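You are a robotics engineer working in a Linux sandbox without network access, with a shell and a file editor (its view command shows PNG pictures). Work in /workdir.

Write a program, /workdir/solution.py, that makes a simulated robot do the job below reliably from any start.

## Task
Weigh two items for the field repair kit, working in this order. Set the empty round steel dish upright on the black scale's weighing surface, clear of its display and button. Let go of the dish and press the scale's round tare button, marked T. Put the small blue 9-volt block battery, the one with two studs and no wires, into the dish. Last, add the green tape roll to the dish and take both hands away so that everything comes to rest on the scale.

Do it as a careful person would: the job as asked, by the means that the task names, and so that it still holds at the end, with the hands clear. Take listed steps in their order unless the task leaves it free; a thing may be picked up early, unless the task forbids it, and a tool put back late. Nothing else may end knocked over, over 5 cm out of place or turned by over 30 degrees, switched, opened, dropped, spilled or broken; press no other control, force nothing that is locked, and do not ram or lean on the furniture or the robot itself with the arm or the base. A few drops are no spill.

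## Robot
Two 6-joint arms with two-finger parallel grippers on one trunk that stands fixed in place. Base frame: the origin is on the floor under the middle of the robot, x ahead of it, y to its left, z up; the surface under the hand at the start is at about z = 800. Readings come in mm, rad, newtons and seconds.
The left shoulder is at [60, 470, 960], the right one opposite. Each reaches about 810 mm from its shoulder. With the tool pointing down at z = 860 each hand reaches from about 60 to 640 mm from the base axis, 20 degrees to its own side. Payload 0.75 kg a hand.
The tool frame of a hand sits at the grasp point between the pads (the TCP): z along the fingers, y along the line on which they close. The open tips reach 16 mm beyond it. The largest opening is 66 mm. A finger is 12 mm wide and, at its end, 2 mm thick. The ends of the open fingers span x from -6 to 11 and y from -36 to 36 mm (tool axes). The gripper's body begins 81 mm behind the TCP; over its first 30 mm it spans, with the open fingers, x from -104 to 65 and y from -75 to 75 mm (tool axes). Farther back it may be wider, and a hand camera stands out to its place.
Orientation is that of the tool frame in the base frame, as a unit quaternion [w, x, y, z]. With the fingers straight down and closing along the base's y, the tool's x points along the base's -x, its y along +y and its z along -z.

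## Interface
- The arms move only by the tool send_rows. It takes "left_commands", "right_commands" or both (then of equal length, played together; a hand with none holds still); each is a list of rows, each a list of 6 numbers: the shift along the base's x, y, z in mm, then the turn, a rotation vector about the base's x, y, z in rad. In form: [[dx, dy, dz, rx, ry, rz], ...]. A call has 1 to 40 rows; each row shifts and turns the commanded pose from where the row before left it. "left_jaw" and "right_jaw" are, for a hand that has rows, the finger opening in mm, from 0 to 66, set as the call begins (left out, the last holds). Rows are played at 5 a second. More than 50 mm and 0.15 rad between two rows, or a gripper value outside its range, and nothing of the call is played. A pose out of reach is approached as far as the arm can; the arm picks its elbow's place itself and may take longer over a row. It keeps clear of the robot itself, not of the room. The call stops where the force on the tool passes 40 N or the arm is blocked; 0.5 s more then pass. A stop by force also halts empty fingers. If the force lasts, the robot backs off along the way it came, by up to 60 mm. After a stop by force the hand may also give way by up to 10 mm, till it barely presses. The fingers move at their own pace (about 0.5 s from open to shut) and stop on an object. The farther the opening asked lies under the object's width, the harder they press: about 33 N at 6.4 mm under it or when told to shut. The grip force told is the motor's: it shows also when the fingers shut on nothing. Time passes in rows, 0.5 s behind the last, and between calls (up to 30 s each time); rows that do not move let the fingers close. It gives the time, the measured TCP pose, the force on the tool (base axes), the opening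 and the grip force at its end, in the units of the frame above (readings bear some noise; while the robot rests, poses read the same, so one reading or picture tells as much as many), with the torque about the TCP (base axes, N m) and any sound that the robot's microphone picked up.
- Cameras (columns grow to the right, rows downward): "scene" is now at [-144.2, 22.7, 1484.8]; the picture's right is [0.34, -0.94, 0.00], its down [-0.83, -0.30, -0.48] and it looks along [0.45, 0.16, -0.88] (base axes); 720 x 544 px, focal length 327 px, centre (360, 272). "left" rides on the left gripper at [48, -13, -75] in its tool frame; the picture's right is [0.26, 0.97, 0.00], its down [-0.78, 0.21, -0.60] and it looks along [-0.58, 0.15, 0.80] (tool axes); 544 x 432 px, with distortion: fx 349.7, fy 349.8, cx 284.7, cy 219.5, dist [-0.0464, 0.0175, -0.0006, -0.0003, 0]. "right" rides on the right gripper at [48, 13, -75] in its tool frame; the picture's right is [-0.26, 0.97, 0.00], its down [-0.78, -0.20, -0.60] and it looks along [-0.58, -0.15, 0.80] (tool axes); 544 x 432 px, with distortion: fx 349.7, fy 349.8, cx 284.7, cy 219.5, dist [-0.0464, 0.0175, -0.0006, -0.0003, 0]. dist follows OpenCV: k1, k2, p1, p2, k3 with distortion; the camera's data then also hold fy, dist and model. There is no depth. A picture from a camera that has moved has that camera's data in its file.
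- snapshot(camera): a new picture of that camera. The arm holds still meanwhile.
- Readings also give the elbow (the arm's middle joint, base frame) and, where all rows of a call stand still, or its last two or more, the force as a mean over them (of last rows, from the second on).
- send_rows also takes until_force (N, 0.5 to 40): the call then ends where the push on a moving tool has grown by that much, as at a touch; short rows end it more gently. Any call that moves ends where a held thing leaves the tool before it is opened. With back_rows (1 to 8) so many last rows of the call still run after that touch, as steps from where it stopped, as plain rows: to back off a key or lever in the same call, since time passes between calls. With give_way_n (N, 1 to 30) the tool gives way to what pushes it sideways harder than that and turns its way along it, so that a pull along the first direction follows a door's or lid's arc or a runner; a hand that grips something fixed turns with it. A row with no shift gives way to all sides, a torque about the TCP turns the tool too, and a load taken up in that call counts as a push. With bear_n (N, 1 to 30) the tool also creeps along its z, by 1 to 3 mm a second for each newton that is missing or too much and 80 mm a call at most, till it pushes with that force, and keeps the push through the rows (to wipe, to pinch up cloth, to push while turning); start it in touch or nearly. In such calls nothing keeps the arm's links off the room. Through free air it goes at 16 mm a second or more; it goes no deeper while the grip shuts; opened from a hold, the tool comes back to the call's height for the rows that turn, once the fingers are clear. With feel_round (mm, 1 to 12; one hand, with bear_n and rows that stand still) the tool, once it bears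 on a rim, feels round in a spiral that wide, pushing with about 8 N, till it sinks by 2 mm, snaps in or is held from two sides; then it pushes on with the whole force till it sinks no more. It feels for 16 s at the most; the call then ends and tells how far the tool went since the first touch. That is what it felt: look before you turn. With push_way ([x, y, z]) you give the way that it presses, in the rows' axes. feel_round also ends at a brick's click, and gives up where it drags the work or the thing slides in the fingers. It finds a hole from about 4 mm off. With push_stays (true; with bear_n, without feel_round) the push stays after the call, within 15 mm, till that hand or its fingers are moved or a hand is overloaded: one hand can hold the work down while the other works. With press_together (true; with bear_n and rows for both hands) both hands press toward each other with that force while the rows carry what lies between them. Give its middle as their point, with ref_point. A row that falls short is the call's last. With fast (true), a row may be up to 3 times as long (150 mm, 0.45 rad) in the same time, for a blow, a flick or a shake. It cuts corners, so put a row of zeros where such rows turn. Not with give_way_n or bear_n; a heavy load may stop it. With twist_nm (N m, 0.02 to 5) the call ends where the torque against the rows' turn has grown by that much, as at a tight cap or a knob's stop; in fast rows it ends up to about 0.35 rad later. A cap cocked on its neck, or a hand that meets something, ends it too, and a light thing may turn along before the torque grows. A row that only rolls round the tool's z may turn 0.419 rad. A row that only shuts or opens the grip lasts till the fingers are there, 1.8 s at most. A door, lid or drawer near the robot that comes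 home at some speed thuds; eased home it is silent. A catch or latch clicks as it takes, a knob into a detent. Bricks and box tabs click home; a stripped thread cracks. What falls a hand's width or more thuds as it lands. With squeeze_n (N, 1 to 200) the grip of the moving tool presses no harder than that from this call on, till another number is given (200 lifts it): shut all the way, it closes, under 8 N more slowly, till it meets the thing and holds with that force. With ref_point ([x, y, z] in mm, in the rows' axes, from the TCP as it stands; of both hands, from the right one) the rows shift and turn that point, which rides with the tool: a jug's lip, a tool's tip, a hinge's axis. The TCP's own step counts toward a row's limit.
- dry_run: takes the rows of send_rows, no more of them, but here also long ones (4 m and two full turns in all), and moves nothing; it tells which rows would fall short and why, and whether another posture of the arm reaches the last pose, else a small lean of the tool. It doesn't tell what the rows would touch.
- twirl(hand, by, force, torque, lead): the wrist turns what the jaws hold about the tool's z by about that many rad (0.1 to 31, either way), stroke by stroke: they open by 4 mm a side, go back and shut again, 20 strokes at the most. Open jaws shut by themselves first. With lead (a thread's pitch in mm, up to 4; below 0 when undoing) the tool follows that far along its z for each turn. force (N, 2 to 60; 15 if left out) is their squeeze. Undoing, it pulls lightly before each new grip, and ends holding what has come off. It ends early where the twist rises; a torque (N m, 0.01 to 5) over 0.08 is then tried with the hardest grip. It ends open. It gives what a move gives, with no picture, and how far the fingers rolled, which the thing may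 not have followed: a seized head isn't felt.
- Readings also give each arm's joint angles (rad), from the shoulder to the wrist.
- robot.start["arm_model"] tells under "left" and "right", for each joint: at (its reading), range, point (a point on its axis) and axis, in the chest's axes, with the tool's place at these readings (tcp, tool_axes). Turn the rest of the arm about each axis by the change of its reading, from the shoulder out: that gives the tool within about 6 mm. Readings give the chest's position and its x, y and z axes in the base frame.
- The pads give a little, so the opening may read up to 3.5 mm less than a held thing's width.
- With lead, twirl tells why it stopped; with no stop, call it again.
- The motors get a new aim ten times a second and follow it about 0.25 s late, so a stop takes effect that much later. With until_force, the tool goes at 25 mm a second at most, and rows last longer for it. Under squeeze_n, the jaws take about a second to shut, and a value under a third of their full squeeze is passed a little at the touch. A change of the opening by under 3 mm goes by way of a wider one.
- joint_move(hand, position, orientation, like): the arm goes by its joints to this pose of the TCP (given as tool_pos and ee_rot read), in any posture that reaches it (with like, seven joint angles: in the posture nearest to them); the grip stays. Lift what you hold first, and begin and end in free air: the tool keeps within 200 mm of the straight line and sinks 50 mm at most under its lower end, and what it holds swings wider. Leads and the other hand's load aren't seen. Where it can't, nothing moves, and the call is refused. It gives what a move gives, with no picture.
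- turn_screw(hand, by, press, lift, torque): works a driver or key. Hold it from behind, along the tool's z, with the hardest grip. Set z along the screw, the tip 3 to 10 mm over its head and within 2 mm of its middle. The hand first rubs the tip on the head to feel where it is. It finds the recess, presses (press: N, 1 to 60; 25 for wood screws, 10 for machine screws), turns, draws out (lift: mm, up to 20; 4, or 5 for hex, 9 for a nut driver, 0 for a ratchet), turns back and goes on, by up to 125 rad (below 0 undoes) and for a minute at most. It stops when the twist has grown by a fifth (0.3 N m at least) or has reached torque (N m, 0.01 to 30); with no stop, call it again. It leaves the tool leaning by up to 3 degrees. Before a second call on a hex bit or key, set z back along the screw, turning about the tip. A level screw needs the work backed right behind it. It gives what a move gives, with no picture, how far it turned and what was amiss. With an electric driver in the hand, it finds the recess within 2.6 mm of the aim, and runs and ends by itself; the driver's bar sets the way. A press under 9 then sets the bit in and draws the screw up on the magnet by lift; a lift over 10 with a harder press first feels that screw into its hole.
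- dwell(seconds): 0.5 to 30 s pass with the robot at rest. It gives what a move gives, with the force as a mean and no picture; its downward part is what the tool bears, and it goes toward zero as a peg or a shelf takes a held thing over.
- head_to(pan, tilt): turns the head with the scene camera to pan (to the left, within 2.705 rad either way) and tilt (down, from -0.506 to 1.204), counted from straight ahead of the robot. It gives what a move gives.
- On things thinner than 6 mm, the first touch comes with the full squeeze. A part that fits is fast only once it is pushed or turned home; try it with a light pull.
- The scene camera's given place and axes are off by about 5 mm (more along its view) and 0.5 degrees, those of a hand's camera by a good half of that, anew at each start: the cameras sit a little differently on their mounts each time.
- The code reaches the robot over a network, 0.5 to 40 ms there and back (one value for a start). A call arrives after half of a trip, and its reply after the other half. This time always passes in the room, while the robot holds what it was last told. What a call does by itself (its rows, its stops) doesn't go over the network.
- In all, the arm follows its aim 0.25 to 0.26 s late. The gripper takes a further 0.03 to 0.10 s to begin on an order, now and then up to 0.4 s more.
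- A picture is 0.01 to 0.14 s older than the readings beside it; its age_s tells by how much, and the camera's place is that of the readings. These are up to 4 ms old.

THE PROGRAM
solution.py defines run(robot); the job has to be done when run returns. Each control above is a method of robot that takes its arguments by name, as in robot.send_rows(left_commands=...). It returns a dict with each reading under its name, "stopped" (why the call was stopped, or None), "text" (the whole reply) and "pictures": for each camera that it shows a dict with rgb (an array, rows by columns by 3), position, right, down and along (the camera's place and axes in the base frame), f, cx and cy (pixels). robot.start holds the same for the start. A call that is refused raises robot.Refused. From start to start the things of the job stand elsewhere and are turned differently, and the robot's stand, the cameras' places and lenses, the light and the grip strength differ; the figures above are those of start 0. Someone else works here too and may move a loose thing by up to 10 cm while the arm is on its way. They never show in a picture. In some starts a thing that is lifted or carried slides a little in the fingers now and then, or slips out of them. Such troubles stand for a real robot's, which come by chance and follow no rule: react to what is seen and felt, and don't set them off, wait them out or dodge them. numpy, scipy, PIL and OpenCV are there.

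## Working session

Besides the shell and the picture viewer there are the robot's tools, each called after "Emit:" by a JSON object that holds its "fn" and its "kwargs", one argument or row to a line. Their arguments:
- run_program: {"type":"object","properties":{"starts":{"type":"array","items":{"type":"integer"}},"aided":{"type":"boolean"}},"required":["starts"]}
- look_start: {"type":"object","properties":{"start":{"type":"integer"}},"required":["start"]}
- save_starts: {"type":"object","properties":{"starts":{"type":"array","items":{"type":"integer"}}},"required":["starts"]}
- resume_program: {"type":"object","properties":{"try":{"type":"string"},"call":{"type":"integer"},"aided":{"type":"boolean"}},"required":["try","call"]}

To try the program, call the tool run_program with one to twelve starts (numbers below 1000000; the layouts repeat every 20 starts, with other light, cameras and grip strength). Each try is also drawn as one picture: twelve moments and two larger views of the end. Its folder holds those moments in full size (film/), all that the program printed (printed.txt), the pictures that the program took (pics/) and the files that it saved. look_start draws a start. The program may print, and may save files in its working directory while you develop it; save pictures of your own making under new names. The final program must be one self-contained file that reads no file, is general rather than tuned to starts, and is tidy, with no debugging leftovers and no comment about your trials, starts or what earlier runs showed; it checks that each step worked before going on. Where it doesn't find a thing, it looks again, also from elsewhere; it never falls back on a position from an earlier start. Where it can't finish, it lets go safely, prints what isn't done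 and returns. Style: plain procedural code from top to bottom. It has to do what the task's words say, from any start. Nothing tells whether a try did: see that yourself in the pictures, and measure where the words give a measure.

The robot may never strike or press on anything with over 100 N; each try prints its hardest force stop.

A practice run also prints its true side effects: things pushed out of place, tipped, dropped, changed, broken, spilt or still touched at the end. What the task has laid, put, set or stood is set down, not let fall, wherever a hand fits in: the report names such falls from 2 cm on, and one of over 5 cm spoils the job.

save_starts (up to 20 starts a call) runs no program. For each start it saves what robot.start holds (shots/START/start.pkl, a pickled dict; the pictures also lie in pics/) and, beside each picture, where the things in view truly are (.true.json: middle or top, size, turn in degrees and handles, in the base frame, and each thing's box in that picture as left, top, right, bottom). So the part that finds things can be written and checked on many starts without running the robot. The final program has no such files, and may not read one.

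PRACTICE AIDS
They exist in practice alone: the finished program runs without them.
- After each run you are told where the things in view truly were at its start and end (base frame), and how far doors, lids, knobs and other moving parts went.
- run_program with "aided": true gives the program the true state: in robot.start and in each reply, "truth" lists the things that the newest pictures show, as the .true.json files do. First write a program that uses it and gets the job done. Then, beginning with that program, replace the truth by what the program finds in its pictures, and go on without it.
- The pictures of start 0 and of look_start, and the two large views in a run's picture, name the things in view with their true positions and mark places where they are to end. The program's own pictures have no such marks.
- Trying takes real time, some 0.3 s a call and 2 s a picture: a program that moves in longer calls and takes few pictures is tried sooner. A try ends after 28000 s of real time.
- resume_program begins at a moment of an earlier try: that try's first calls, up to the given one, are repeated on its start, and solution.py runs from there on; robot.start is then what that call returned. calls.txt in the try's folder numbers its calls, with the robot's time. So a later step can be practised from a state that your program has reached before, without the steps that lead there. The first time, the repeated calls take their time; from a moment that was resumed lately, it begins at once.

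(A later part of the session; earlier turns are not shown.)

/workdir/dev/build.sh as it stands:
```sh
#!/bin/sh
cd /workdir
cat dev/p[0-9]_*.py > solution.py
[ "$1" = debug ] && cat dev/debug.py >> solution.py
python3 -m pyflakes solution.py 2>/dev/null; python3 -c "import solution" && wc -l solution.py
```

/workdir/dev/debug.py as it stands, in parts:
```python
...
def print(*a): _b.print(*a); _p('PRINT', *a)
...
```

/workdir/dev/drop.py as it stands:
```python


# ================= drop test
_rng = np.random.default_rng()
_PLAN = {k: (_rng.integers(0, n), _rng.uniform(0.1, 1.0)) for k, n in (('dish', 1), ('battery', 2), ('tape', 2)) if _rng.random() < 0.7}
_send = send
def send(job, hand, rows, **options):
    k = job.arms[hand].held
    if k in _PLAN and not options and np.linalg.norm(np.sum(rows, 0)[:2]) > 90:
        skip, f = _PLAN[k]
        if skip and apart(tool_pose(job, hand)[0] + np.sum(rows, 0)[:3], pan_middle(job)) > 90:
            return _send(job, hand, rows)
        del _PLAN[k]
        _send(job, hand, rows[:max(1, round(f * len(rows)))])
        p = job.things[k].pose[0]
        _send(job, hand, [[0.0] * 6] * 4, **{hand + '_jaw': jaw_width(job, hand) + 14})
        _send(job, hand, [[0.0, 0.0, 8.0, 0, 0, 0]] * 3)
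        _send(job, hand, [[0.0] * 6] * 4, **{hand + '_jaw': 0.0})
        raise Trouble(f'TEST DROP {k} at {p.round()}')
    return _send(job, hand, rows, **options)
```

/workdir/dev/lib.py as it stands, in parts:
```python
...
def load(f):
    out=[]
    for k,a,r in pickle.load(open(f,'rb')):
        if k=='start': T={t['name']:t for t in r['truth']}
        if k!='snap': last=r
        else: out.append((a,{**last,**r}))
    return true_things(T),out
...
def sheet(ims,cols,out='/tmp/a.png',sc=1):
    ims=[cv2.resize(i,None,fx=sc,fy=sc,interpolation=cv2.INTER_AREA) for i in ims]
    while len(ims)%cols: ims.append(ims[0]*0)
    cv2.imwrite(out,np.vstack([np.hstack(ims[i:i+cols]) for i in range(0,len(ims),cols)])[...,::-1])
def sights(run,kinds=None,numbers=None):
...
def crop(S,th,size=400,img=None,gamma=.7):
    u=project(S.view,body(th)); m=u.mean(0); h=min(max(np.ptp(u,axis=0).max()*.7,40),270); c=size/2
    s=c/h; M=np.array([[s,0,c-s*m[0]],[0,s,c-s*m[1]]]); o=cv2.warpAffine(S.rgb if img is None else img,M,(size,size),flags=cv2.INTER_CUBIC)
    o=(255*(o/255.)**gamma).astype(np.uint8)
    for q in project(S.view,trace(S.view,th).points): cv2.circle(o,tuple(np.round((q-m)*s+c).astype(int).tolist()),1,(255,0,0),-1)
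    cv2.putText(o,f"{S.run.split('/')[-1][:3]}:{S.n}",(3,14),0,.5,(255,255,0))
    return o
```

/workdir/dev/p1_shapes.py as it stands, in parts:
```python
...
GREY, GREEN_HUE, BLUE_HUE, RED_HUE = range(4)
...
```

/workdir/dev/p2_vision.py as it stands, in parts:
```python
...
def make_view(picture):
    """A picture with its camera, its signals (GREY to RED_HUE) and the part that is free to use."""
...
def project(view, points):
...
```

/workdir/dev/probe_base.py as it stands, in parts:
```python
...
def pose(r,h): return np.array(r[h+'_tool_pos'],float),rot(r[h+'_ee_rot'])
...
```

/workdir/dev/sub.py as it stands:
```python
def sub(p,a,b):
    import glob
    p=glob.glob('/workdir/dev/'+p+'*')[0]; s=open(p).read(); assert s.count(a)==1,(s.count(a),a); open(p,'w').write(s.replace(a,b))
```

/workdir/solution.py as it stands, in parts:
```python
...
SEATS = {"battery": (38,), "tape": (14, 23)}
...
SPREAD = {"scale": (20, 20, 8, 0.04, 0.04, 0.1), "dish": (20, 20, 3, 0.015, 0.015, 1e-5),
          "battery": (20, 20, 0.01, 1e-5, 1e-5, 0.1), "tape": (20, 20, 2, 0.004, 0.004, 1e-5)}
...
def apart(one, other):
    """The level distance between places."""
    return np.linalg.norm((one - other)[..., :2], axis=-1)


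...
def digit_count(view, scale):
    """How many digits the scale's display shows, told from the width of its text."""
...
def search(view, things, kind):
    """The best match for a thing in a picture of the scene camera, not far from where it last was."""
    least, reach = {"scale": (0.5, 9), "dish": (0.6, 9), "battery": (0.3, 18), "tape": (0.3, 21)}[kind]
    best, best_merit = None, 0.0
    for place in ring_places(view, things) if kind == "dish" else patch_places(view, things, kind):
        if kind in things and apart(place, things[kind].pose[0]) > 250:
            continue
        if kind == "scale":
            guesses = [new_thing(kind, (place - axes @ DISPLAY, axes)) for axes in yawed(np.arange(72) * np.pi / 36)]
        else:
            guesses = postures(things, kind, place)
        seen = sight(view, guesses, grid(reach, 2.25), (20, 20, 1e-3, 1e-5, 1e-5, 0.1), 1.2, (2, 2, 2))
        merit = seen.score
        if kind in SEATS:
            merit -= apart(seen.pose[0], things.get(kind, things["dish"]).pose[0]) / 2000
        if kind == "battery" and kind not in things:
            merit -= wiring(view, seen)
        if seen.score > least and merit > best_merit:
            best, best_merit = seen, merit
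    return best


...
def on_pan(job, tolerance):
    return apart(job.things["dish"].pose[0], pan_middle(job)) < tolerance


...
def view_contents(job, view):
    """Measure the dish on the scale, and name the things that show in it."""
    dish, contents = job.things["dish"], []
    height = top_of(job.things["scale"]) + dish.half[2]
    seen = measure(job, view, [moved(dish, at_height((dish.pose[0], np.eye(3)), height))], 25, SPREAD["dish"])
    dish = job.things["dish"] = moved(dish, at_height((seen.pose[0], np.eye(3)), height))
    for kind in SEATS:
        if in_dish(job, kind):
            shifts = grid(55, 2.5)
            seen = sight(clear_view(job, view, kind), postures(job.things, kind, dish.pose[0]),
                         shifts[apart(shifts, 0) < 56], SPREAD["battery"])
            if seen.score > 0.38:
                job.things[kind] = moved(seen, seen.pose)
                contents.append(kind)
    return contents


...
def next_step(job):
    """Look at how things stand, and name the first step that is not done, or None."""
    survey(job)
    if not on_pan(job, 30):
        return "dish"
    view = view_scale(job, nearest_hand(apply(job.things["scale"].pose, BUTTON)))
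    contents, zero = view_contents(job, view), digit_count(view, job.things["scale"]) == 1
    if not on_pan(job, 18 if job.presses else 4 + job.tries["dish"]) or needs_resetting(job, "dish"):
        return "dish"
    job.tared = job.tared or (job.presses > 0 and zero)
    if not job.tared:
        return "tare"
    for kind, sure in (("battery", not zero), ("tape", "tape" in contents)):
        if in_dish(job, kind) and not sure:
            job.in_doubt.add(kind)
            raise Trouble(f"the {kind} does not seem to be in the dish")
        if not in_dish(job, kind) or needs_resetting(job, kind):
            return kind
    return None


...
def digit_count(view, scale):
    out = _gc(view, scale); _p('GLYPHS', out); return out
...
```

```bash
cd /workdir; awk '/^WAY battery right/{p=1} /^STEP tape/{if(p)exit} p{print}' runs/020_start78/debug.txt | grep -v "^LOOK\|^SURV\|^CHECK\|^NEXT\|^BRING\|^CHOOSE\|^VIEW" | cut -c1-230 | sed -n '14,100p'
```

```text
  #138 t215.4 r n1 d[-0.5 -1.1 -7.3] got[-0.6 -0.7 -7.7] p[277.5, 12.4, 831.7] F[1.4, 3.0, 5.3] w48.8 g0.0   
  #139 t217.0 r n4 d[0. 0. 0.] got[-0.4  0.1 -0.5] p[277.1, 12.5, 831.2] F[-0.5, -2.8, 5.5] w16.2 g24.1 {'right_jaw': 0.0}  
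  #140 t218.1 r n3 d[ 0.  0. 22.] got[-2.6 -5.3  4.2] p[274.5, 7.2, 835.4] F[-2.8, -7.4, -4.5] w16.2 g23.9   
  #141 t219.2 r n3 d[ 2.6  5.3 17.8] got[3.5 4.2 7.9] p[278.0, 11.4, 843.3] F[0.1, -0.3, -8.9] w16.2 g24.1   
  #142 t220.2 r n2 d[-0.9  1.1  9.9] got[ 0.7  2.2 11.4] p[278.7, 13.6, 854.7] F[5.6, 10.5, -7.1] w16.2 g24.1   
PUT right .
CARRY right .
  #143 t221.6 r n4 d[ 0.   0.  59.6] got[-1.2  2.9 57. ] p[277.5, 16.5, 911.7] F[1.4, 1.2, -9.3] w16.2 g24.1   
HOLD battery #144 slide 0 true 2 tilt 1
  #145 t225.4 r n15 d[  89.8 -176.6    2.6] got[  90.  -174.2   15.8] p[367.5, -157.7, 927.5] F[12.8, 13.1, -1.2] w16.2 g23.7   
  #146 t226.2 r n1 d[ -0.2  -2.4 -13.2] got[ -0.5  -3.1 -13. ] p[367.0, -160.8, 914.5] F[13.0, 12.7, -0.9] w16.2 g23.6   
HOLD battery #147 slide 0 true 2 tilt 2
SEE 20 #147 right dish p[ 400.4 -149.2  838.5] d[2.8 1.7 0. ] r[-0.  0. -0.] half[75. 75. 21.] s0.67 q0.70 v0.46 true [399.0, -146.0, 839.0] tilt 0 err[ 1.4 -3.2 -0.5]
  #148 t228.2 r n6 d[  0.3   0.7 -42.3] got[  1.2   1.4 -24.6] p[368.2, -159.4, 889.9] F[0.3, 1.3, 6.1] w16.2 g24.0   
  #149 t229.4 r n3 d[ -0.9  -0.7 -17.7] got[ -2.6  -2.5 -19.8] p[365.6, -161.9, 870.1] F[-6.8, -7.0, 1.7] w16.2 g23.9   
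LET_GO right
  #150 t231.5 r n8 d[0. 0. 0.] got[ 3.   2.6 -7.1] p[368.6, -159.3, 863.0] F[1.0, 1.2, 11.8] w16.2 g23.9 {'bear_n': 3, 'push_way': [0, 0, -1]}  
  #151 t233.6 r n8 d[0. 0. 0.] got[0. 0. 0.] p[368.6, -159.3, 863.0] F[0.7, 1.0, 8.3] w16.2 g24.5 {'bear_n': 3, 'push_way': [0, 0, -1]}  
  #152 t235.9 r n4 d[0. 0. 0.] got[0.2 0.  0.3] p[368.8, -159.3, 863.3] F[-3.8, -2.4, -1.9] w31.8 g0.0 {'right_jaw': 31.2}  
  #153 t236.9 r n2 d[ 0.   0.  47.2] got[-4.7 -3.8 25.3] p[364.1, -163.1, 888.6] F[0.2, -0.5, -9.1] w31.8 g0.0   
  #154 t237.7 r n1 d[ 4.7  3.8 21.9] got[ 5.4  5.  21.5] p[369.5, -158.1, 910.1] F[0.4, 0.5, -9.0] w31.8 g0.0   
  #155 t240.6 r n12 d[ -69.9 -393.7  115.4] got[ -66.7 -390.7  125.5] p[302.8, -548.8, 1035.6] F[3.3, -0.2, -8.0] w31.8 g0.0   
  #156 t242.1 r n4 d[0. 0. 0.] got[-0.7 -1.1  0.9] p[302.1, -549.9, 1036.5] F[2.7, 0.2, -7.6] w65.5 g0.1 {'right_jaw': 66.0}  
   scene sc[ 380 -154  808]s0.67 di[ 360 -136  839]e[-39  10   0]s0.69 ba[ 376 -169  854]e[11 -5 -2]s0.53 ta[309 198 809]e[-3 -2  0]s0.78
STEP dish t 243.1
WAY dish right final_spots c0.1 lean18 [ 398. -154.  838.]
  #159 t250.6 r n12 d[-46.6 402.5  12.2] got[-47.3 399.9  20. ] p[254.9, -150.1, 1056.8] F[-6.7, -10.8, -7.7] w65.5 g0.1   
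SEE 21 #160 right scale p[ 380.7 -154.6  809.8] d[ 1.1 -0.4  1.3] r[-0.5 -0.9 -0. ] half[110.  85.   9.] s0.63 q0.87 v0.72 true [380.0, -150.0, 809.0] tilt 0 err[ 0.7 -4.6  0.8]
   arm shift [  3.4 -10.1   5.2] twist [-1.6  0.7 -1. ] mount [ 45.8  11.4 -71. ] 1.00
PICK dish .
  #161 t253.9 r n7 d[  5.7   4.9 -58.2] got[  6.4   6.9 -58.5] p[261.3, -143.2, 998.3] F[1.9, 4.7, 5.0] w65.5 g0.1   
SEE 22 #162 right dish p[ 398.  -155.2  839.4] d[ 37.6 -19.6   0.9] r[-0.4 -0.   0. ] half[75. 75. 21.] s0.89 q1.00 v0.88 true [399.0, -146.0, 839.0] tilt 0 err[-1.  -9.2  0.4]
   arm shift [  3.4 -10.1   4.4] twist [-1.4  0.3 -1. ] mount [ 45.8  11.4 -71. ] 1.00
  #163 t255.8 r n4 d[ 72.6  37.4 -76.6] got[ 68.6  35.9 -78.3] p[329.9, -107.3, 920.0] F[-8.4, -11.6, 0.9] w65.5 g0.0   
  #164 t257.3 r n4 d[0. 0. 0.] got[ 1.7  1.3 -0.9] p[331.6, -106.0, 919.1] F[-4.9, -5.0, 2.6] w39.3 g0.1 {'right_jaw': 40.0}  
  #165 t258.1 r n1 d[  2.3   0.2 -32.4] got[  2.6   1.  -27.3] p[334.2, -105.0, 891.8] F[0.4, 2.1, 5.5] w39.3 g0.0   
  #166 t258.8 r n1 d[-0.3 -0.8 -5.1] got[ 0.2 -0.4 -5.9] p[334.4, -105.4, 885.9] F[-0.5, 2.6, 6.6] w39.3 g0.0   
SEE 23 #167 right dish p[ 400.3 -155.2  838.5] d[ 2.4 -1.1 -0. ] r[0. 0. 0.] half[75. 75. 21.] s0.69 q0.98 v0.42 true [399.0, -146.0, 839.0] tilt 0 err[ 1.3 -9.2 -0.5]
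   arm shift [ 1.  -9.   4.4] twist [-1.4  0.3 -1. ] mount [ 45.8  11.4 -71. ] 1.00
  #168 t259.7 r n1 d[ 1.9 -1.5 -4.2] got[ 1.3 -2.  -5. ] p[335.7, -107.4, 880.9] F[-2.2, -1.7, 4.7] w39.3 g0.0   
  #169 t260.8 r n3 d[  0.6   0.5 -24. ] got[  1.9   1.1 -22.8] p[337.6, -106.3, 858.1] F[0.5, 1.7, 5.4] w39.3 g0.0   
  #170 t261.7 r n1 d[-1.3 -0.6 -7.2] got[-0.3 -1.2 -8.8] p[337.3, -107.5, 849.3] F[2.8, 3.2, 4.9] w39.3 g0.1   
  #171 t263.4 r n4 d[0. 0. 0.] got[-0.1 -1.6 -1.1] p[337.2, -109.1, 848.2] F[-0.1, -0.2, 5.8] w3.6 g23.3 {'right_jaw': 0.0}  
  #172 t264.5 r n3 d[ 0.  0. 22.] got[-2.6 -4.6  3. ] p[334.6, -113.7, 851.2] F[0.1, -1.4, -11.0] w3.5 g24.0   
  #173 t265.6 r n3 d[ 2.6  4.6 19. ] got[ 1.4  4.3 12.8] p[336.0, -109.4, 864.0] F[1.7, 0.9, -14.0] w3.5 g24.2   
  #174 t266.4 r n1 d[1.2 0.3 6.2] got[1.2 1.4 6.9] p[337.2, -108.0, 870.9] F[4.8, 8.6, -11.7] w3.6 g24.0   
PUT right .
CARRY right .
  #175 t267.7 r n4 d[ 0.   0.  62.8] got[ 2.   2.5 61. ] p[339.2, -105.5, 931.9] F[1.1, 2.1, -12.0] w3.6 g24.0   
HOLD dish #176 slide 0 true -2 tilt 3
  #177 t269.0 r n3 d[ 8.4 11.3  1.8] got[ 8.9 12.7 21.8] p[348.1, -92.8, 953.7] F[-9.1, -16.9, -6.8] w3.5 g23.8   
  #178 t269.9 r n2 d[ -0.5  -1.4 -20. ] got[ -1.4   0.2 -16.3] p[346.7, -92.6, 937.4] F[-4.7, -5.0, -0.5] w3.8 g23.7   
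HOLD dish #179 slide 0 true -3 tilt 2
  #180 t272.5 r n10 d[  0.9  -1.6 -79.5] got[  0.4  -1.3 -79.8] p[347.1, -93.9, 857.6] F[-1.4, 2.5, 2.7] w3.8 g23.8   
LET_GO right
  #181 t274.7 r n8 d[0. 0. 0.] got[ 0.3  0.3 -7.4] p[347.4, -93.6, 850.2] F[0.2, 2.9, 3.9] w3.3 g24.6 {'bear_n': 3, 'push_way': [0, 0, -1]}  
  #182 t276.8 r n8 d[0. 0. 0.] got[-0.1  0.1 -1.1] p[347.3, -93.5, 849.1] F[0.2, 4.0, 5.7] w3.3 g24.5 {'bear_n': 3, 'push_way': [0, 0, -1]}  
  #183 t279.1 r n4 d[0. 0. 0.] got[-0.1  0.1  0. ] p[347.2, -93.4, 849.1] F[0.1, -0.3, 0.4] w40.4 g0.0 {'right_jaw': 40.0}  
  #184 t280.1 r n2 d[ 0.   0.  61.5] got[-0.9 -4.9 39.1] p[346.3, -98.3, 888.2] F[0.2, 1.5, -8.6] w40.4 g0.1   
  #185 t280.8 r n1 d[ 0.9  4.9 22.4] got[ 1.7  5.4 22.7] p[348.0, -92.9, 910.9] F[-0.2, 1.0, -9.0] w40.4 g0.0   
  #186 t284.1 r n14 d[ -49.  -458.1  114.7] got[ -47.  -452.8  132.2] p[301.0, -545.7, 1043.1] F[-1.5, 0.5, -8.2] w40.4 g0.0   
  #187 t285.6 r n4 d[0. 0. 0.] got[ 0.  -0.6  0.7] p[301.0, -546.3, 1043.8] F[2.1, 1.0, -3.2] w66.3 g0.1 {'right_jaw': 66.0}  
   scene sc[ 380 -154  808]s0.65 di[ 401 -141  839]e[0 1 0]s0.73 ba[ 357 -155  854]e[-8 -2 -2]s0.56 ta[309 198 809]e[-3 -2  0]s0.79
  #190 t293.2 r n12 d[-46.1 399.8   5.2] got[-45.8 397.7   7.6] p[255.2, -148.7, 1051.5] F[-6.2, -11.0, -6.6] w66.3 g0.0   
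SEE 24 #191 right scale p[ 377.1 -151.7  807.6] d[-2.5  2.4 -0.9] r[ 0.7 -0.1 -0. ] half[110.  85.   9.] s0.82 q1.00 v0.78 true [380.0, -150.0, 809.0] tilt 0 err[-2.9 -1.7 -1.4]
   arm shift [ 4.  -8.5  5.6] twist [-1.7  0.9 -1. ] mount [ 45.8  11.4 -71. ] 1.00
SEE 25 #191 right dish p[ 399.5 -146.8  841.8] d[-1.7 -5.9  3.3] r[-0.2  0.2 -0. ] half[75. 75. 21.] s0.92 q0.99 v0.92 true [401.0, -142.0, 839.0] tilt 0 err[-1.5 -4.8  2.8]
SEE 26 #191 right battery p[ 365.4 -157.5  853.5] d[-34.1 -10.7  -0. ] r[ -0.   -0.  -10.5] half[13.1  8.6 22.5] s0.63 q0.84 v1.00 true [365.0, -153.0, 856.0] tilt 0 err[ 0.4 -4.5 -2.5]
GLYPHS 2
```

```bash
cd /workdir; python3 - <<'E'
import glob,re,numpy as np
n=0
for d in sorted(glob.glob('runs/01[01]*')+glob.glob('runs/020*')):
    for l in open(d+'/debug.txt'):
        if l.startswith('   scene'):
            n+=1
            for k,p,e,ly,s in re.findall(r'(\w\w)\[([^]]*)\]e\[([^]]*)\](lying)?s([-\d.]+)',l):
                e=np.array(e.split(),float)
                if np.hypot(*e[:2])>(12 if k=='di' else 22) or float(s)<0: print(d[5:],k,p,e,ly,s)
print(n)
exec(open('/workdir/dev/lib.py').read())
fs=sorted(glob.glob('runs/020_start78/pics/*scene.png')); print(fs)
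ims=[]
for f in fs[1:]:
    rgb=cv2.imread(f)[...,::-1].copy(); v=make_view({**json.load(open(f[:-3]+'json')),'rgb':rgb})
    u=project(v,np.array([390,-150,830.]))
    im=cv2.resize(cv2.getRectSubPix(rgb,(120,120),tuple(u.tolist())),None,fx=3,fy=3,interpolation=cv2.INTER_CUBIC)
    ims.append((255*(im/255.)**.6).astype(np.uint8))
sheet(ims[2:10],4)
E
```

```text
010_start10 di 416 -87 839 [10. 12.  0.]  0.72
010_start10 di 416 -88 839 [10. 11.  0.]  0.72
010_start6 di 442 191 821 [14.  7.  0.]  0.84
010_start6 di 450 116 821 [14.  4.  0.]  0.85
010_start6 di 461 -36 838 [14. 10. -1.]  0.74
010_start6 di 461 -36 838 [14. 10. -1.]  0.75
010_start6 di 461 -36 838 [14. 11. -1.]  0.73
010_start6 ba 464 -19 844 [ 37.  -5. -12.] lying 0.31
010_start6 di 461 -36 838 [14. 11. -1.]  0.74
010_start6 ba 462  -9 844 [ 35.   5. -12.] lying 0.38
010_start6 di 460 -42 839 [13.  4.  0.]  0.69
010_start6 ba 455 -18 844 [ 28.  -4. -12.] lying 0.43
010_start9 di 451 148 821 [12. -1.  0.]  0.83
010_start9 ba 418 279 813 [ 23.   4. -11.] lying 0.57
011_start0 ba 392 395 813 [ 15.  21. -11.] lying 0.69
011_start0 ba 392 396 813 [ 15.  22. -11.] lying 0.66
011_start0 ba 445 -56 844 [ 25.   8. -12.] lying 0.51
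011_start0 ba 441 -55 844 [ 21.   9. -12.] lying 0.53
011_start1 di 326  50 821 [15. -5.  0.]  0.84
011_start1 di  413 -161  839 [17. -7.  0.]  0.71
011_start1 di  413 -161  839 [17. -7.  0.]  0.71
011_start1 di  413 -161  839 [17. -7.  0.]  0.71
011_start1 di  413 -161  839 [17. -7.  0.]  0.72
011_start1 ba  455 -146  854 [ 23. -10.  -2.]  0.56
011_start1 di  413 -161  839 [17. -7.  0.]  0.72
011_start1 ba  454 -145  854 [22. -9. -2.]  0.55
011_start1 di  410 -161  839 [14. -7.  0.]  0.68
011_start14 di 464  97 821 [20. -1.  0.]  0.83
011_start14 di  419 -104  839 [18. -2.  0.]  0.73
011_start14 di  419 -105  839 [18. -3.  0.]  0.74
011_start14 di  419 -104  839 [18. -2.  0.]  0.74
011_start14 di  418 -104  839 [17. -2.  0.]  0.74
011_start14 di  418 -104  839 [17. -2.  0.]  0.74
011_start14 ba 447 -75 854 [30. -4. -2.]  0.52
011_start14 di  418 -104  839 [17. -2.  0.]  0.74
011_start14 ba 444 -75 854 [27. -4. -2.]  0.60
011_start14 di  418 -104  839 [17. -2.  0.]  0.71
011_start14 ba 439 -75 854 [22. -4. -2.]  0.63
011_start15 di 401 -37 839 [ 6. 12.  0.]  0.73
011_start15 di 401 -37 839 [ 6. 12.  0.]  0.73
011_start15 di 402 -38 839 [ 7. 11.  0.]  0.74
011_start15 di 401 -37 839 [ 6. 12.  0.]  0.74
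011_start17 ba 439 312 813 [ 21.  10. -11.] lying 0.47
011_start17 di 412 -38 838 [11.  7. -1.]  0.74
011_start17 ba 438 312 813 [ 20.  10. -11.] lying 0.50
011_start17 di 412 -38 838 [11.  7. -1.]  0.75
011_start17 ba 439 312 813 [ 21.  10. -11.] lying 0.48
011_start17 di 412 -38 838 [11.  7. -1.]  0.76
011_start17 ba 411 -14 844 [ 29.  -1. -12.] lying 0.42
011_start18 di  399 -130  838 [ 1. 15. -1.]  0.68
011_start18 di  399 -130  838 [ 1. 15. -1.]  0.68
020_start43 ba 408 -22 844 [ 29.  -2. -12.] lying 0.41
020_start43 ba 401 -29 844 [ 22.  -9. -12.] lying 0.44
020_start56 di 360 170 821 [-14.  -1.   0.]  0.87
020_start56 di 442 -40 838 [-11.   5.  -1.]  0.76
020_start56 di 439 -43 838 [-10.   9.  -1.]  0.73
020_start56 di 438 -47 838 [-11.   5.  -1.]  0.73
020_start65 di  402 -134  839 [ 5. 14.  0.]  0.69
020_start65 di  402 -134  839 [ 5. 14.  0.]  0.68
020_start65 di  403 -135  839 [ 6. 13.  0.]  0.68
020_start65 di  403 -135  839 [ 6. 13.  0.]  0.70
020_start65 di  403 -136  839 [ 6. 12.  0.]  0.70
020_start65 di  403 -135  839 [ 6. 13.  0.]  0.68
020_start78 di  360 -136  839 [-39.  10.   0.]  0.69
151
['runs/020_start78/pics/000_scene.png', 'runs/020_start78/pics/007_scene.png', 'runs/020_start78/pics/054_scene.png', 'runs/020_start78/pics/092_scene.png', 'runs/020_start78/pics/109_scene.png', 'runs/020_start78/pics/150_scene.png', 'runs/020_start78/pics/185_scene.png', 'runs/020_start78/pics/218_scene.png', 'runs/020_start78/pics/237_scene.png', 'runs/020_start78/pics/272_scene.png', 'runs/020_start78/pics/307_scene.png']
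```

View /tmp/a.png

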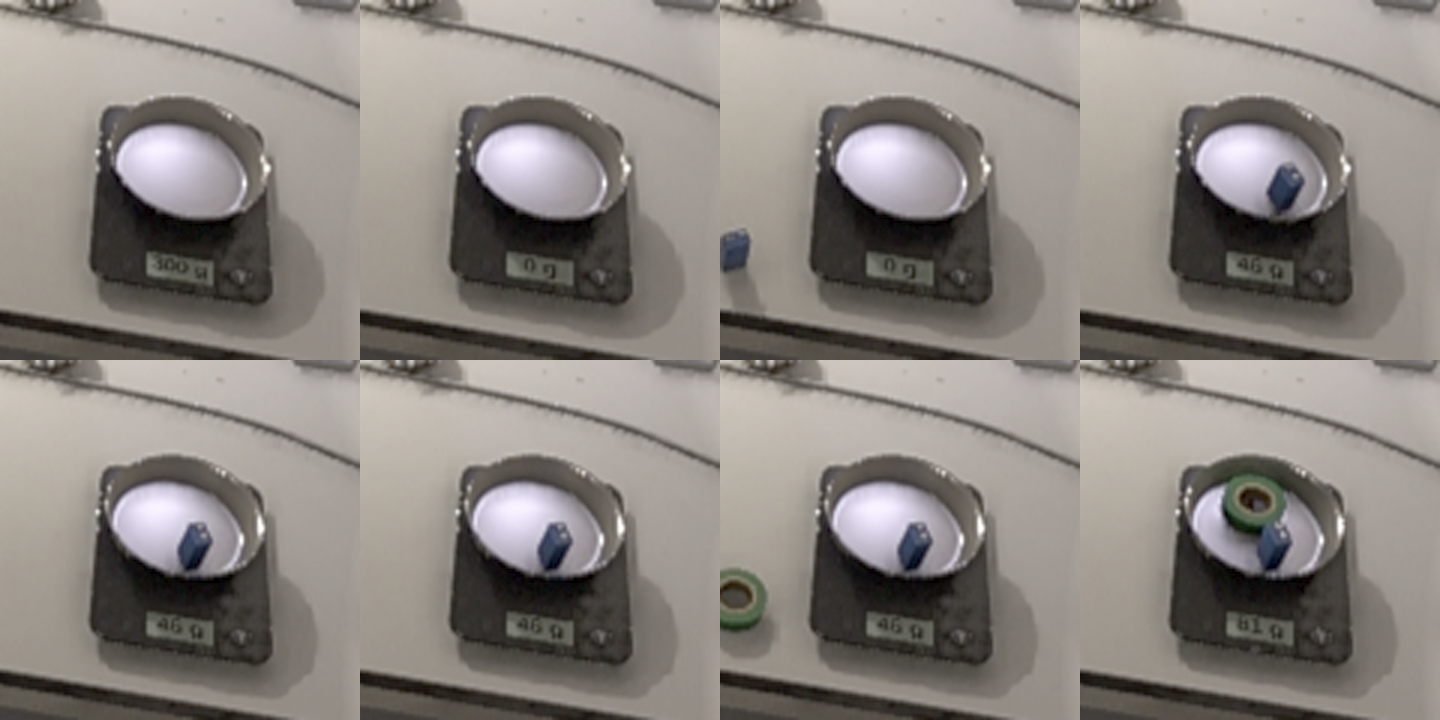

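```bash
cd /workdir; python3 - <<'E'
exec(open('dev/sub.py').read())
sub('p7_','''    if not on_pan(job, 30):
        return "dish"
''','''    if not on_pan(job, 70):
        return "dish"
''')
sub('p7_','''    contents, zero = view_contents(job, view), digit_count(view, job.things["scale"]) == 1
''','''    contents = view_contents(job, view)
''')
sub('p7_','''    job.tared = job.tared or (job.presses > 0 and zero)
''','''    zero = digit_count(view, job.things["scale"]) == 1
    job.tared = job.tared or (job.presses > 0 and zero)
''')
sub('p6_','height))], 25, SPREAD["dish"])','height))], 50, SPREAD["dish"])')
sub('p3_','''        merit = seen.score
        if kind in SEATS:
            merit -= apart(seen.pose[0], things.get(kind, things["dish"]).pose[0]) / 2000
''','''        merit = seen.score - (apart(seen.pose[0], near.pose[0]) / 2000 if near else 0)
''')
sub('p3_','''    best, best_merit = None, 0.0
''','''    near, best, best_merit = things.get(kind, things.get("dish")), None, 0.0
''')
E
dev/build.sh debug; sed -n '/^def search/,/^def is_bare/p' solution.py; grep -h "SEE.*battery" runs/020_start65/debug.txt | cut -c1-200
```

```text
1247 solution.py
def search(view, things, kind):
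    """The best match for a thing in a picture of the scene camera, not far from where it last was."""
    least, reach = {"scale": (0.5, 9), "dish": (0.6, 9), "battery": (0.3, 18), "tape": (0.3, 21)}[kind]
    near, best, best_merit = things.get(kind, things.get("dish")), None, 0.0
    for place in ring_places(view, things) if kind == "dish" else patch_places(view, things, kind):
        if kind in things and apart(place, things[kind].pose[0]) > 250:
            continue
        if kind == "scale":
            guesses = [new_thing(kind, (place - axes @ DISPLAY, axes)) for axes in yawed(np.arange(72) * np.pi / 36)]
        else:
            guesses = postures(things, kind, place)
        seen = sight(view, guesses, grid(reach, 2.25), (20, 20, 1e-3, 1e-5, 1e-5, 0.1), 1.2, (2, 2, 2))
        merit = seen.score - (apart(seen.pose[0], near.pose[0]) / 2000 if near else 0)
        if kind == "battery" and kind not in things:
            merit -= wiring(view, seen)
        if seen.score > least and merit > best_merit:
            best, best_merit = seen, merit
    return best


def is_bare(view, points):
def search(view, things, kind):
    out = _search(view, things, kind); _D.sc[kind] = out.score if out else -1
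    return out
_gc = digit_count
def digit_count(view, scale):
    out = _gc(view, scale); _p('GLYPHS', out); return out
_run = run
def run(robot):
    t0 = _time.process_time()
    if 'truth' in robot.start: _D.truth = {t['name']: t for t in robot.start['truth']}
    try: _run(_Robot(robot))
    except Exception: print(traceback.format_exc())
    pickle.dump(_D.log, open('log.pkl', 'wb'))
    print(f'END calls {_D.calls} cpu {_time.process_time() - t0:.0f}')
SEE 14 #96 left battery p[354.1 362.7 822.5] d[-4.2  9.6 -0. ] r[-0.  -0.   1.6] half[13.1  8.6 22.5] s0.63 q0.48 v1.00 true [354.0, 343.0, 824.0] tilt 0 err[ 0.1 19.7 -1.5]
SEE 15 #101 left battery p[348.9 358.4 822.5] d[-5.2 -4.3 -0. ] r[ 0.  -0.  -6.2] half[13.1  8.6 22.5] s0.52 q0.45 v1.00 true [354.0, 343.0, 824.0] tilt 0 err[-5.1 15.4 -1.5]
SEE 16 #106 left battery p[349.2 358.6 822.5] d[ 0.3  0.2 -0. ] r[ 0.  -0.  -1.7] half[13.1  8.6 22.5] s0.56 q0.51 v1.00 true [354.0, 343.0, 824.0] tilt 0 err[-4.8 15.6 -1.5]
SEE 19 #138 right battery p[300.4 -10.7 822.5] d[ 1.9 -1.3 -0. ] r[-0.  -0.   0.1] half[13.1  8.6 22.5] s0.62 q0.94 v1.00 true [291.0, -17.0, 824.0] tilt 0 err[ 9.4  6.3 -1.5]
SEE 20 #142 right battery p[302.5 -10.2 822.5] d[2.2 0.5 0. ] r[-0.  0.  1.] half[13.1  8.6 22.5] s0.65 q0.74 v1.00 true [291.0, -17.0, 824.0] tilt 0 err[11.5  6.8 -1.5]
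SEE 24 #170 right battery p[ 367.3 -155.5  853.5] d[-34.3 -15.5  -0. ] r[-0.  -0.  -1.1] half[13.1  8.6 22.5] s0.61 q0.76 v1.00 true [360.0, -163.0, 856.0] tilt 0 err[ 7.3  7.5 -2.5]
SEE 31 #206 right battery p[ 367.2 -155.6  853.5] d[-34.8 -15.1  -0. ] r[ 0.  -0.  -1.9] half[13.1  8.6 22.5] s0.60 q0.76 v1.00 true [360.0, -163.0, 856.0] tilt 0 err[ 7.2  7.4 -2.5]
SEE 37 #242 right battery p[ 369.8 -154.4  853.5] d[-32.  -14.1  -0. ] r[-0.  -0.   1.8] half[13.1  8.6 22.5] s0.66 q0.85 v1.00 true [361.0, -163.0, 856.0] tilt 0 err[ 8.8  8.6 -2.5]
```

```bash
cd /workdir; python3 - <<'E'
exec(open('/workdir/dev/lib.py').read())
ims=[]
for S in sights('/workdir/runs/020_start65',['battery'],[14,15,16,19]):
    ims.append(crop(S,S.seen))
for S in sights('/workdir/runs/020_start65',['battery'],[14,15,16,19]):
    h=(S.view.signals[BLUE_HUE]/S.view.light*255).clip(0,255).astype(np.uint8)
    ims.append(crop(S,S.seen,img=np.dstack([h]*3),gamma=1))
sheet(ims,4)
E
```

```text
(no output)
```

View /tmp/a.png

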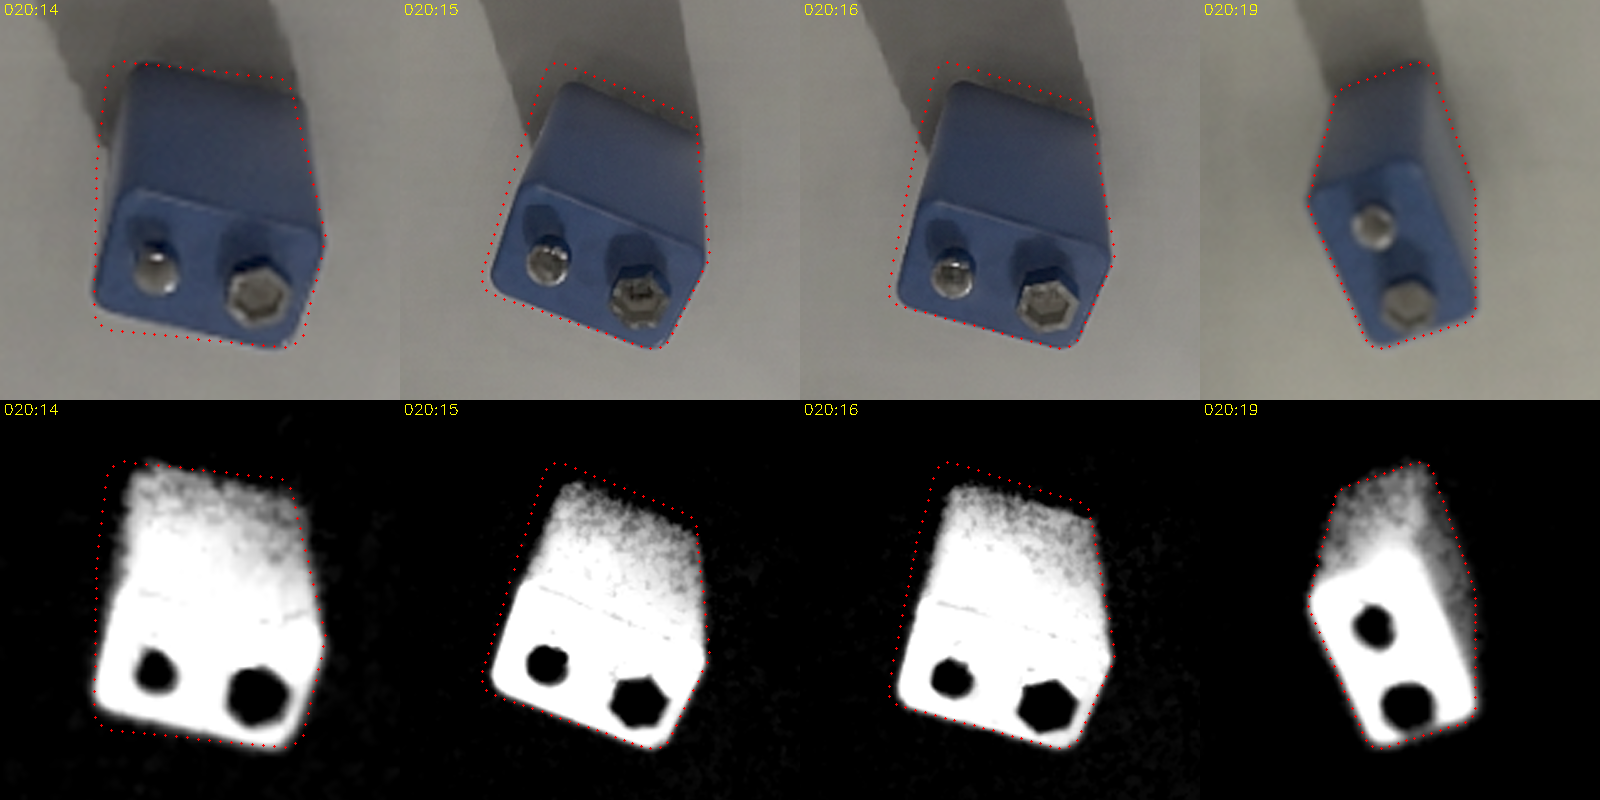

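```bash
cd /workdir; dev/build.sh debug; cat dev/drop.py >> solution.py
```

```text
1247 solution.py
```

Emit:
{"fn": "run_program", "kwargs": {
  "starts": [0,3,6,9,11,16],
  "aided": true
}}

```text
start 0: the program ran to its end; ended at 477 s after 299 calls; force stops 0; side effects: none; picture: runs/021_start0/film.png
truly, at the start (base frame, mm): parts dish middle [390.0, 131.0, 821.0], turned 83.0 degrees; parts scale pan top [398.0, -100.0, 818.0], turned -90.0 degrees; parts scale tare button middle [294.0, -155.0, 819.0], slid to -0.0 (shut 0.0, open 2.0); block battery middle [377.0, 374.0, 824.0], turned 22.0 degrees; insulating tape middle [388.0, 293.0, 809.0], turned 179.0 degrees; parts scale middle [380.0, -100.0, 809.0], turned -90.0 degrees; red battery plug middle [658.0, -9.0, 846.0], turned 162.0 degrees; black shrink sleeve middle [645.0, 530.0, 802.0], turned 10.0 degrees; black pack lead middle [674.0, 47.0, 851.0]; red pack lead middle [675.0, 47.0, 852.0]; purple battery pack middle [669.0, 54.0, 843.0], turned -88.0 degrees; red encoder power wire middle [738.0, 303.0, 814.0]; clear balance plug middle [666.0, 126.0, 848.0], turned -151.0 degrees; black encoder power wire middle [741.0, 308.0, 812.0]; motor phase socket middle [748.0, 295.0, 822.0], turned 118.0 degrees; axle carrier middle [676.0, 57.0, 823.0], turned -89.0 degrees
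truly, at the end (base frame, mm): parts dish middle [400.0, -99.0, 839.0], turned 124.0 degrees; parts scale pan top [398.0, -100.0, 818.0], turned -90.0 degrees; parts scale tare button middle [294.0, -155.0, 819.0], slid to -0.0 (shut 0.0, open 2.0); block battery middle [423.0, -70.0, 845.0], turned 173.0 degrees; insulating tape middle [388.0, -117.0, 841.0], turned 68.0 degrees; bare spare frame middle [585.0, -554.0, 801.0], turned -70.0 degrees; bare spare frame middle [584.0, -680.0, 801.0], turned -20.0 degrees; flux brush middle [580.0, 650.0, 805.0], turned -10.0 degrees; purple pasted board middle [565.0, 765.0, 806.0], turned -98.0 degrees
truly, parts that move: parts scale tare button slides from 0 (shut) to 2 (open) mm: -0 at the start, -0 to 2 on the way, -0 at the end
Trying again, as TEST DROP battery at [386. 180. 874.].
Trying again, as the battery is not where it was.
END calls 299 cpu 105

start 3: the program ran to its end; ended at 389 s after 246 calls; force stops 0; side effects: none; picture: runs/021_start3/film.png
truly, at the start (base frame, mm): parts dish middle [405.0, 147.0, 821.0], turned 74.0 degrees; parts scale pan top [398.0, -50.0, 818.0], turned -90.0 degrees; parts scale tare button middle [294.0, -105.0, 819.0], slid to -0.0 (shut 0.0, open 2.0); block battery middle [325.0, 417.0, 824.0], turned 27.0 degrees; insulating tape middle [409.0, 370.0, 809.0], turned 105.0 degrees; parts scale middle [380.0, -50.0, 809.0], turned -90.0 degrees; black shrink sleeve middle [645.0, 580.0, 802.0], turned 10.0 degrees; red battery plug middle [658.0, 41.0, 846.0], turned 162.0 degrees; clear balance plug middle [666.0, 176.0, 848.0], turned -151.0 degrees; flux brush middle [580.0, 700.0, 805.0], turned -10.0 degrees; black pack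 lead middle [674.0, 97.0, 851.0]; purple battery pack middle [669.0, 104.0, 843.0], turned -88.0 degrees; red pack lead middle [675.0, 97.0, 852.0]; black sleeved pack cable middle [654.0, 137.0, 834.0]; red encoder power wire middle [738.0, 353.0, 814.0]; red shrink sleeve middle [670.0, 620.0, 802.0], turned -25.0 degrees
truly, at the end (base frame, mm): parts dish middle [399.0, -46.0, 839.0], turned 16.0 degrees; parts scale pan top [398.0, -50.0, 818.0], turned -90.0 degrees; block battery middle [383.0, -11.0, 856.0], turned -59.0 degrees; insulating tape middle [421.0, -61.0, 841.0], turned 58.0 degrees; bare spare frame middle [585.0, -504.0, 801.0], turned -70.0 degrees; bare spare frame middle [584.0, -630.0, 801.0], turned -20.0 degrees; flux brush middle [580.0, 700.0, 805.0], turned -10.0 degrees; purple pasted board middle [565.0, 815.0, 806.0], turned -98.0 degrees
truly, parts that move: parts scale tare button slides from 0 (shut) to 2 (open) mm: -0 at the start, -0 to 1.7 on the way, -0 at the end
END calls 246 cpu 90

start 6: the program ran to its end; ended at 484 s after 307 calls; force stops 0; side effects: block battery was let fall 5 cm into its place; picture: runs/021_start6/film.png
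truly, at the start (base frame, mm): parts dish middle [428.0, 184.0, 821.0], turned 93.0 degrees; parts scale pan top [448.0, -50.0, 818.0], turned -90.0 degrees; parts scale tare button middle [344.0, -105.0, 819.0], slid to -0.0 (shut 0.0, open 2.0); block battery middle [314.0, 186.0, 824.0], turned -1.0 degrees; insulating tape middle [488.0, 409.0, 809.0], turned -59.0 degrees; parts scale middle [430.0, -50.0, 809.0], turned -90.0 degrees; red battery plug middle [708.0, 41.0, 846.0], turned 162.0 degrees; black pack lead middle [724.0, 97.0, 851.0]; red pack lead middle [725.0, 97.0, 852.0]; purple battery pack middle [719.0, 104.0, 843.0], turned -88.0 degrees; LED strip offcut middle [694.0, 138.0, 804.0]; axle carrier middle [726.0, 107.0, 823.0], turned -89.0 degrees; clear balance plug middle [716.0, 176.0, 848.0], turned -151.0 degrees; sleeved voltage regulator middle [745.0, 105.0, 840.0], turned -90.0 degrees
truly, at the end (base frame, mm): parts dish middle [454.0, -50.0, 839.0], turned 169.0 degrees; parts scale pan top [448.0, -50.0, 818.0], turned -90.0 degrees; parts scale tare button middle [344.0, -105.0, 819.0], slid to -0.0 (shut 0.0, open 2.0); block battery middle [469.0, -18.0, 841.0], turned -118.0 degrees; insulating tape middle [444.0, -68.0, 841.0], turned -147.0 degrees; bare spare frame middle [635.0, -504.0, 801.0], turned -70.0 degrees; bare spare frame middle [634.0, -630.0, 801.0], turned -20.0 degrees; flux brush middle [630.0, 700.0, 805.0], turned -10.0 degrees
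truly, parts that move: parts scale tare button slides from 0 (shut) to 2 (open) mm: -0 at the start, -0 to 2 on the way, -0 at the end
Trying again, as TEST DROP dish at [460.  29. 881.].
Trying again, as the fingers missed the dish.
Trying again, as TEST DROP battery at [438.  -2. 913.].
Trying again, as TEST DROP tape at [461. 306. 837.].
END calls 307 cpu 114

start 9: the program ran to its end; ended at 429 s after 265 calls; force stops 0; side effects: none; picture: runs/021_start9/film.png
truly, at the start (base frame, mm): parts dish middle [439.0, 149.0, 821.0], turned 104.0 degrees; parts scale pan top [398.0, -50.0, 818.0], turned -90.0 degrees; parts scale tare button middle [294.0, -105.0, 819.0], slid to -0.0 (shut 0.0, open 2.0); block battery middle [395.0, 275.0, 824.0], turned 41.0 degrees; insulating tape middle [375.0, 373.0, 809.0], turned -128.0 degrees; parts scale middle [380.0, -50.0, 809.0], turned -90.0 degrees; red battery plug middle [658.0, 41.0, 846.0], turned 162.0 degrees; black pack lead middle [674.0, 97.0, 851.0]; red pack lead middle [675.0, 97.0, 852.0]; purple battery pack middle [669.0, 104.0, 843.0], turned -88.0 degrees; clear balance plug middle [666.0, 176.0, 848.0], turned -151.0 degrees; axle carrier middle [676.0, 107.0, 823.0], turned -89.0 degrees; LED strip offcut middle [644.0, 138.0, 804.0]; sleeved voltage regulator middle [695.0, 105.0, 840.0], turned -90.0 degrees; black shrink sleeve middle [645.0, 580.0, 802.0], turned 10.0 degrees; red encoder power wire middle [738.0, 353.0, 814.0]
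truly, at the end (base frame, mm): parts dish middle [399.0, -49.0, 839.0], turned 126.0 degrees; parts scale pan top [398.0, -50.0, 818.0], turned -90.0 degrees; parts scale tare button middle [294.0, -105.0, 819.0], slid to -0.0 (shut 0.0, open 2.0); block battery middle [380.0, -19.0, 856.0], turned -60.0 degrees; insulating tape middle [423.0, -64.0, 841.0], turned -168.0 degrees; bare spare frame middle [585.0, -504.0, 801.0], turned -70.0 degrees; bare spare frame middle [584.0, -630.0, 801.0], turned -20.0 degrees; flux brush middle [580.0, 700.0, 805.0], turned -10.0 degrees
truly, parts that move: parts scale tare button slides from 0 (shut) to 2 (open) mm: -0 at the start, -0 to 2 on the way, -0 at the end
Trying again, as TEST DROP dish at [450. 110. 867.].
Trying again, as TEST DROP tape at [378. 301. 842.].
END calls 265 cpu 106

start 11: the program ran to its end; ended at 464 s after 296 calls; force stops 0; side effects: none; picture: runs/021_start11/film.png
truly, at the start (base frame, mm): parts dish middle [334.0, 128.0, 821.0], turned -78.0 degrees; parts scale pan top [398.0, -100.0, 818.0], turned -90.0 degrees; parts scale tare button middle [294.0, -155.0, 819.0], slid to -0.0 (shut 0.0, open 2.0); block battery middle [361.0, 296.0, 824.0], turned 140.0 degrees; insulating tape middle [465.0, 388.0, 809.0], turned 101.0 degrees; parts scale middle [380.0, -100.0, 809.0], turned -90.0 degrees; red battery plug middle [658.0, -9.0, 846.0], turned 162.0 degrees; black pack lead middle [674.0, 48.0, 851.0]; red pack lead middle [675.0, 48.0, 852.0]; purple battery pack middle [669.0, 55.0, 843.0], turned -88.0 degrees; black sleeved pack cable middle [654.0, 88.0, 834.0]; LED strip offcut middle [644.0, 88.0, 804.0]; axle carrier middle [676.0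, 57.0, 823.0], turned -89.0 degrees; red balance lead middle [671.0, 100.0, 845.0]; clear balance plug middle [666.0, 126.0, 848.0], turned -151.0 degrees; sleeved voltage regulator middle [695.0, 55.0, 840.0], turned -90.0 degrees
truly, at the end (base frame, mm): parts dish middle [403.0, -98.0, 839.0], turned -124.0 degrees; parts scale pan top [398.0, -100.0, 818.0], turned -90.0 degrees; parts scale tare button middle [294.0, -155.0, 819.0], slid to -0.0 (shut 0.0, open 2.0); block battery middle [422.0, -68.0, 856.0], turned 149.0 degrees; insulating tape middle [388.0, -107.0, 841.0], turned -127.0 degrees; bare spare frame middle [585.0, -554.0, 801.0], turned -70.0 degrees; flux brush middle [579.0, 650.0, 805.0], turned -10.0 degrees; bare spare frame middle [584.0, -680.0, 801.0], turned -20.0 degrees; purple pasted board middle [565.0, 765.0, 806.0], turned -98.0 degrees
truly, parts that move: parts scale tare button slides from 0 (shut) to 2 (open) mm: -0 at the start, -0 to 2 on the way, -0 at the end
Trying again, as TEST DROP dish at [396. -41. 883.].
Trying again, as the tape is not where it was.
Trying again, as TEST DROP tape at [385. -77. 918.].
END calls 296 cpu 116

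start 16: the program ran to its end; ended at 392 s after 238 calls; force stops 0; side effects: none; picture: runs/021_start16/film.png
truly, at the start (base frame, mm): parts dish middle [374.0, 171.0, 821.0], turned 60.0 degrees; parts scale pan top [448.0, -50.0, 818.0], turned -90.0 degrees; parts scale tare button middle [344.0, -105.0, 819.0], slid to -0.0 (shut 0.0, open 2.0); block battery middle [313.0, 392.0, 824.0], turned 42.0 degrees; insulating tape middle [537.0, 262.0, 809.0], turned 14.0 degrees; parts scale middle [430.0, -50.0, 809.0], turned -90.0 degrees
truly, at the end (base frame, mm): parts dish middle [452.0, -49.0, 839.0], turned -16.0 degrees; parts scale pan top [448.0, -50.0, 818.0], turned -90.0 degrees; parts scale tare button middle [344.0, -105.0, 819.0], slid to -0.0 (shut 0.0, open 2.0); block battery middle [436.0, -14.0, 856.0], turned -58.0 degrees; insulating tape middle [452.0, -74.0, 841.0], turned -37.0 degrees; bare spare frame middle [635.0, -504.0, 801.0], turned -70.0 degrees; bare spare frame middle [634.0, -630.0, 801.0], turned -20.0 degrees; flux brush middle [630.0, 700.0, 805.0], turned -10.0 degrees
truly, parts that move: parts scale tare button slides from 0 (shut) to 2 (open) mm: -0 at the start, -0 to 1.1 on the way, -0 at the end
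Trying again, as TEST DROP dish at [415. 110. 881.].
Trying again, as TEST DROP battery at [364. 260. 849.].
END calls 238 cpu 99
```

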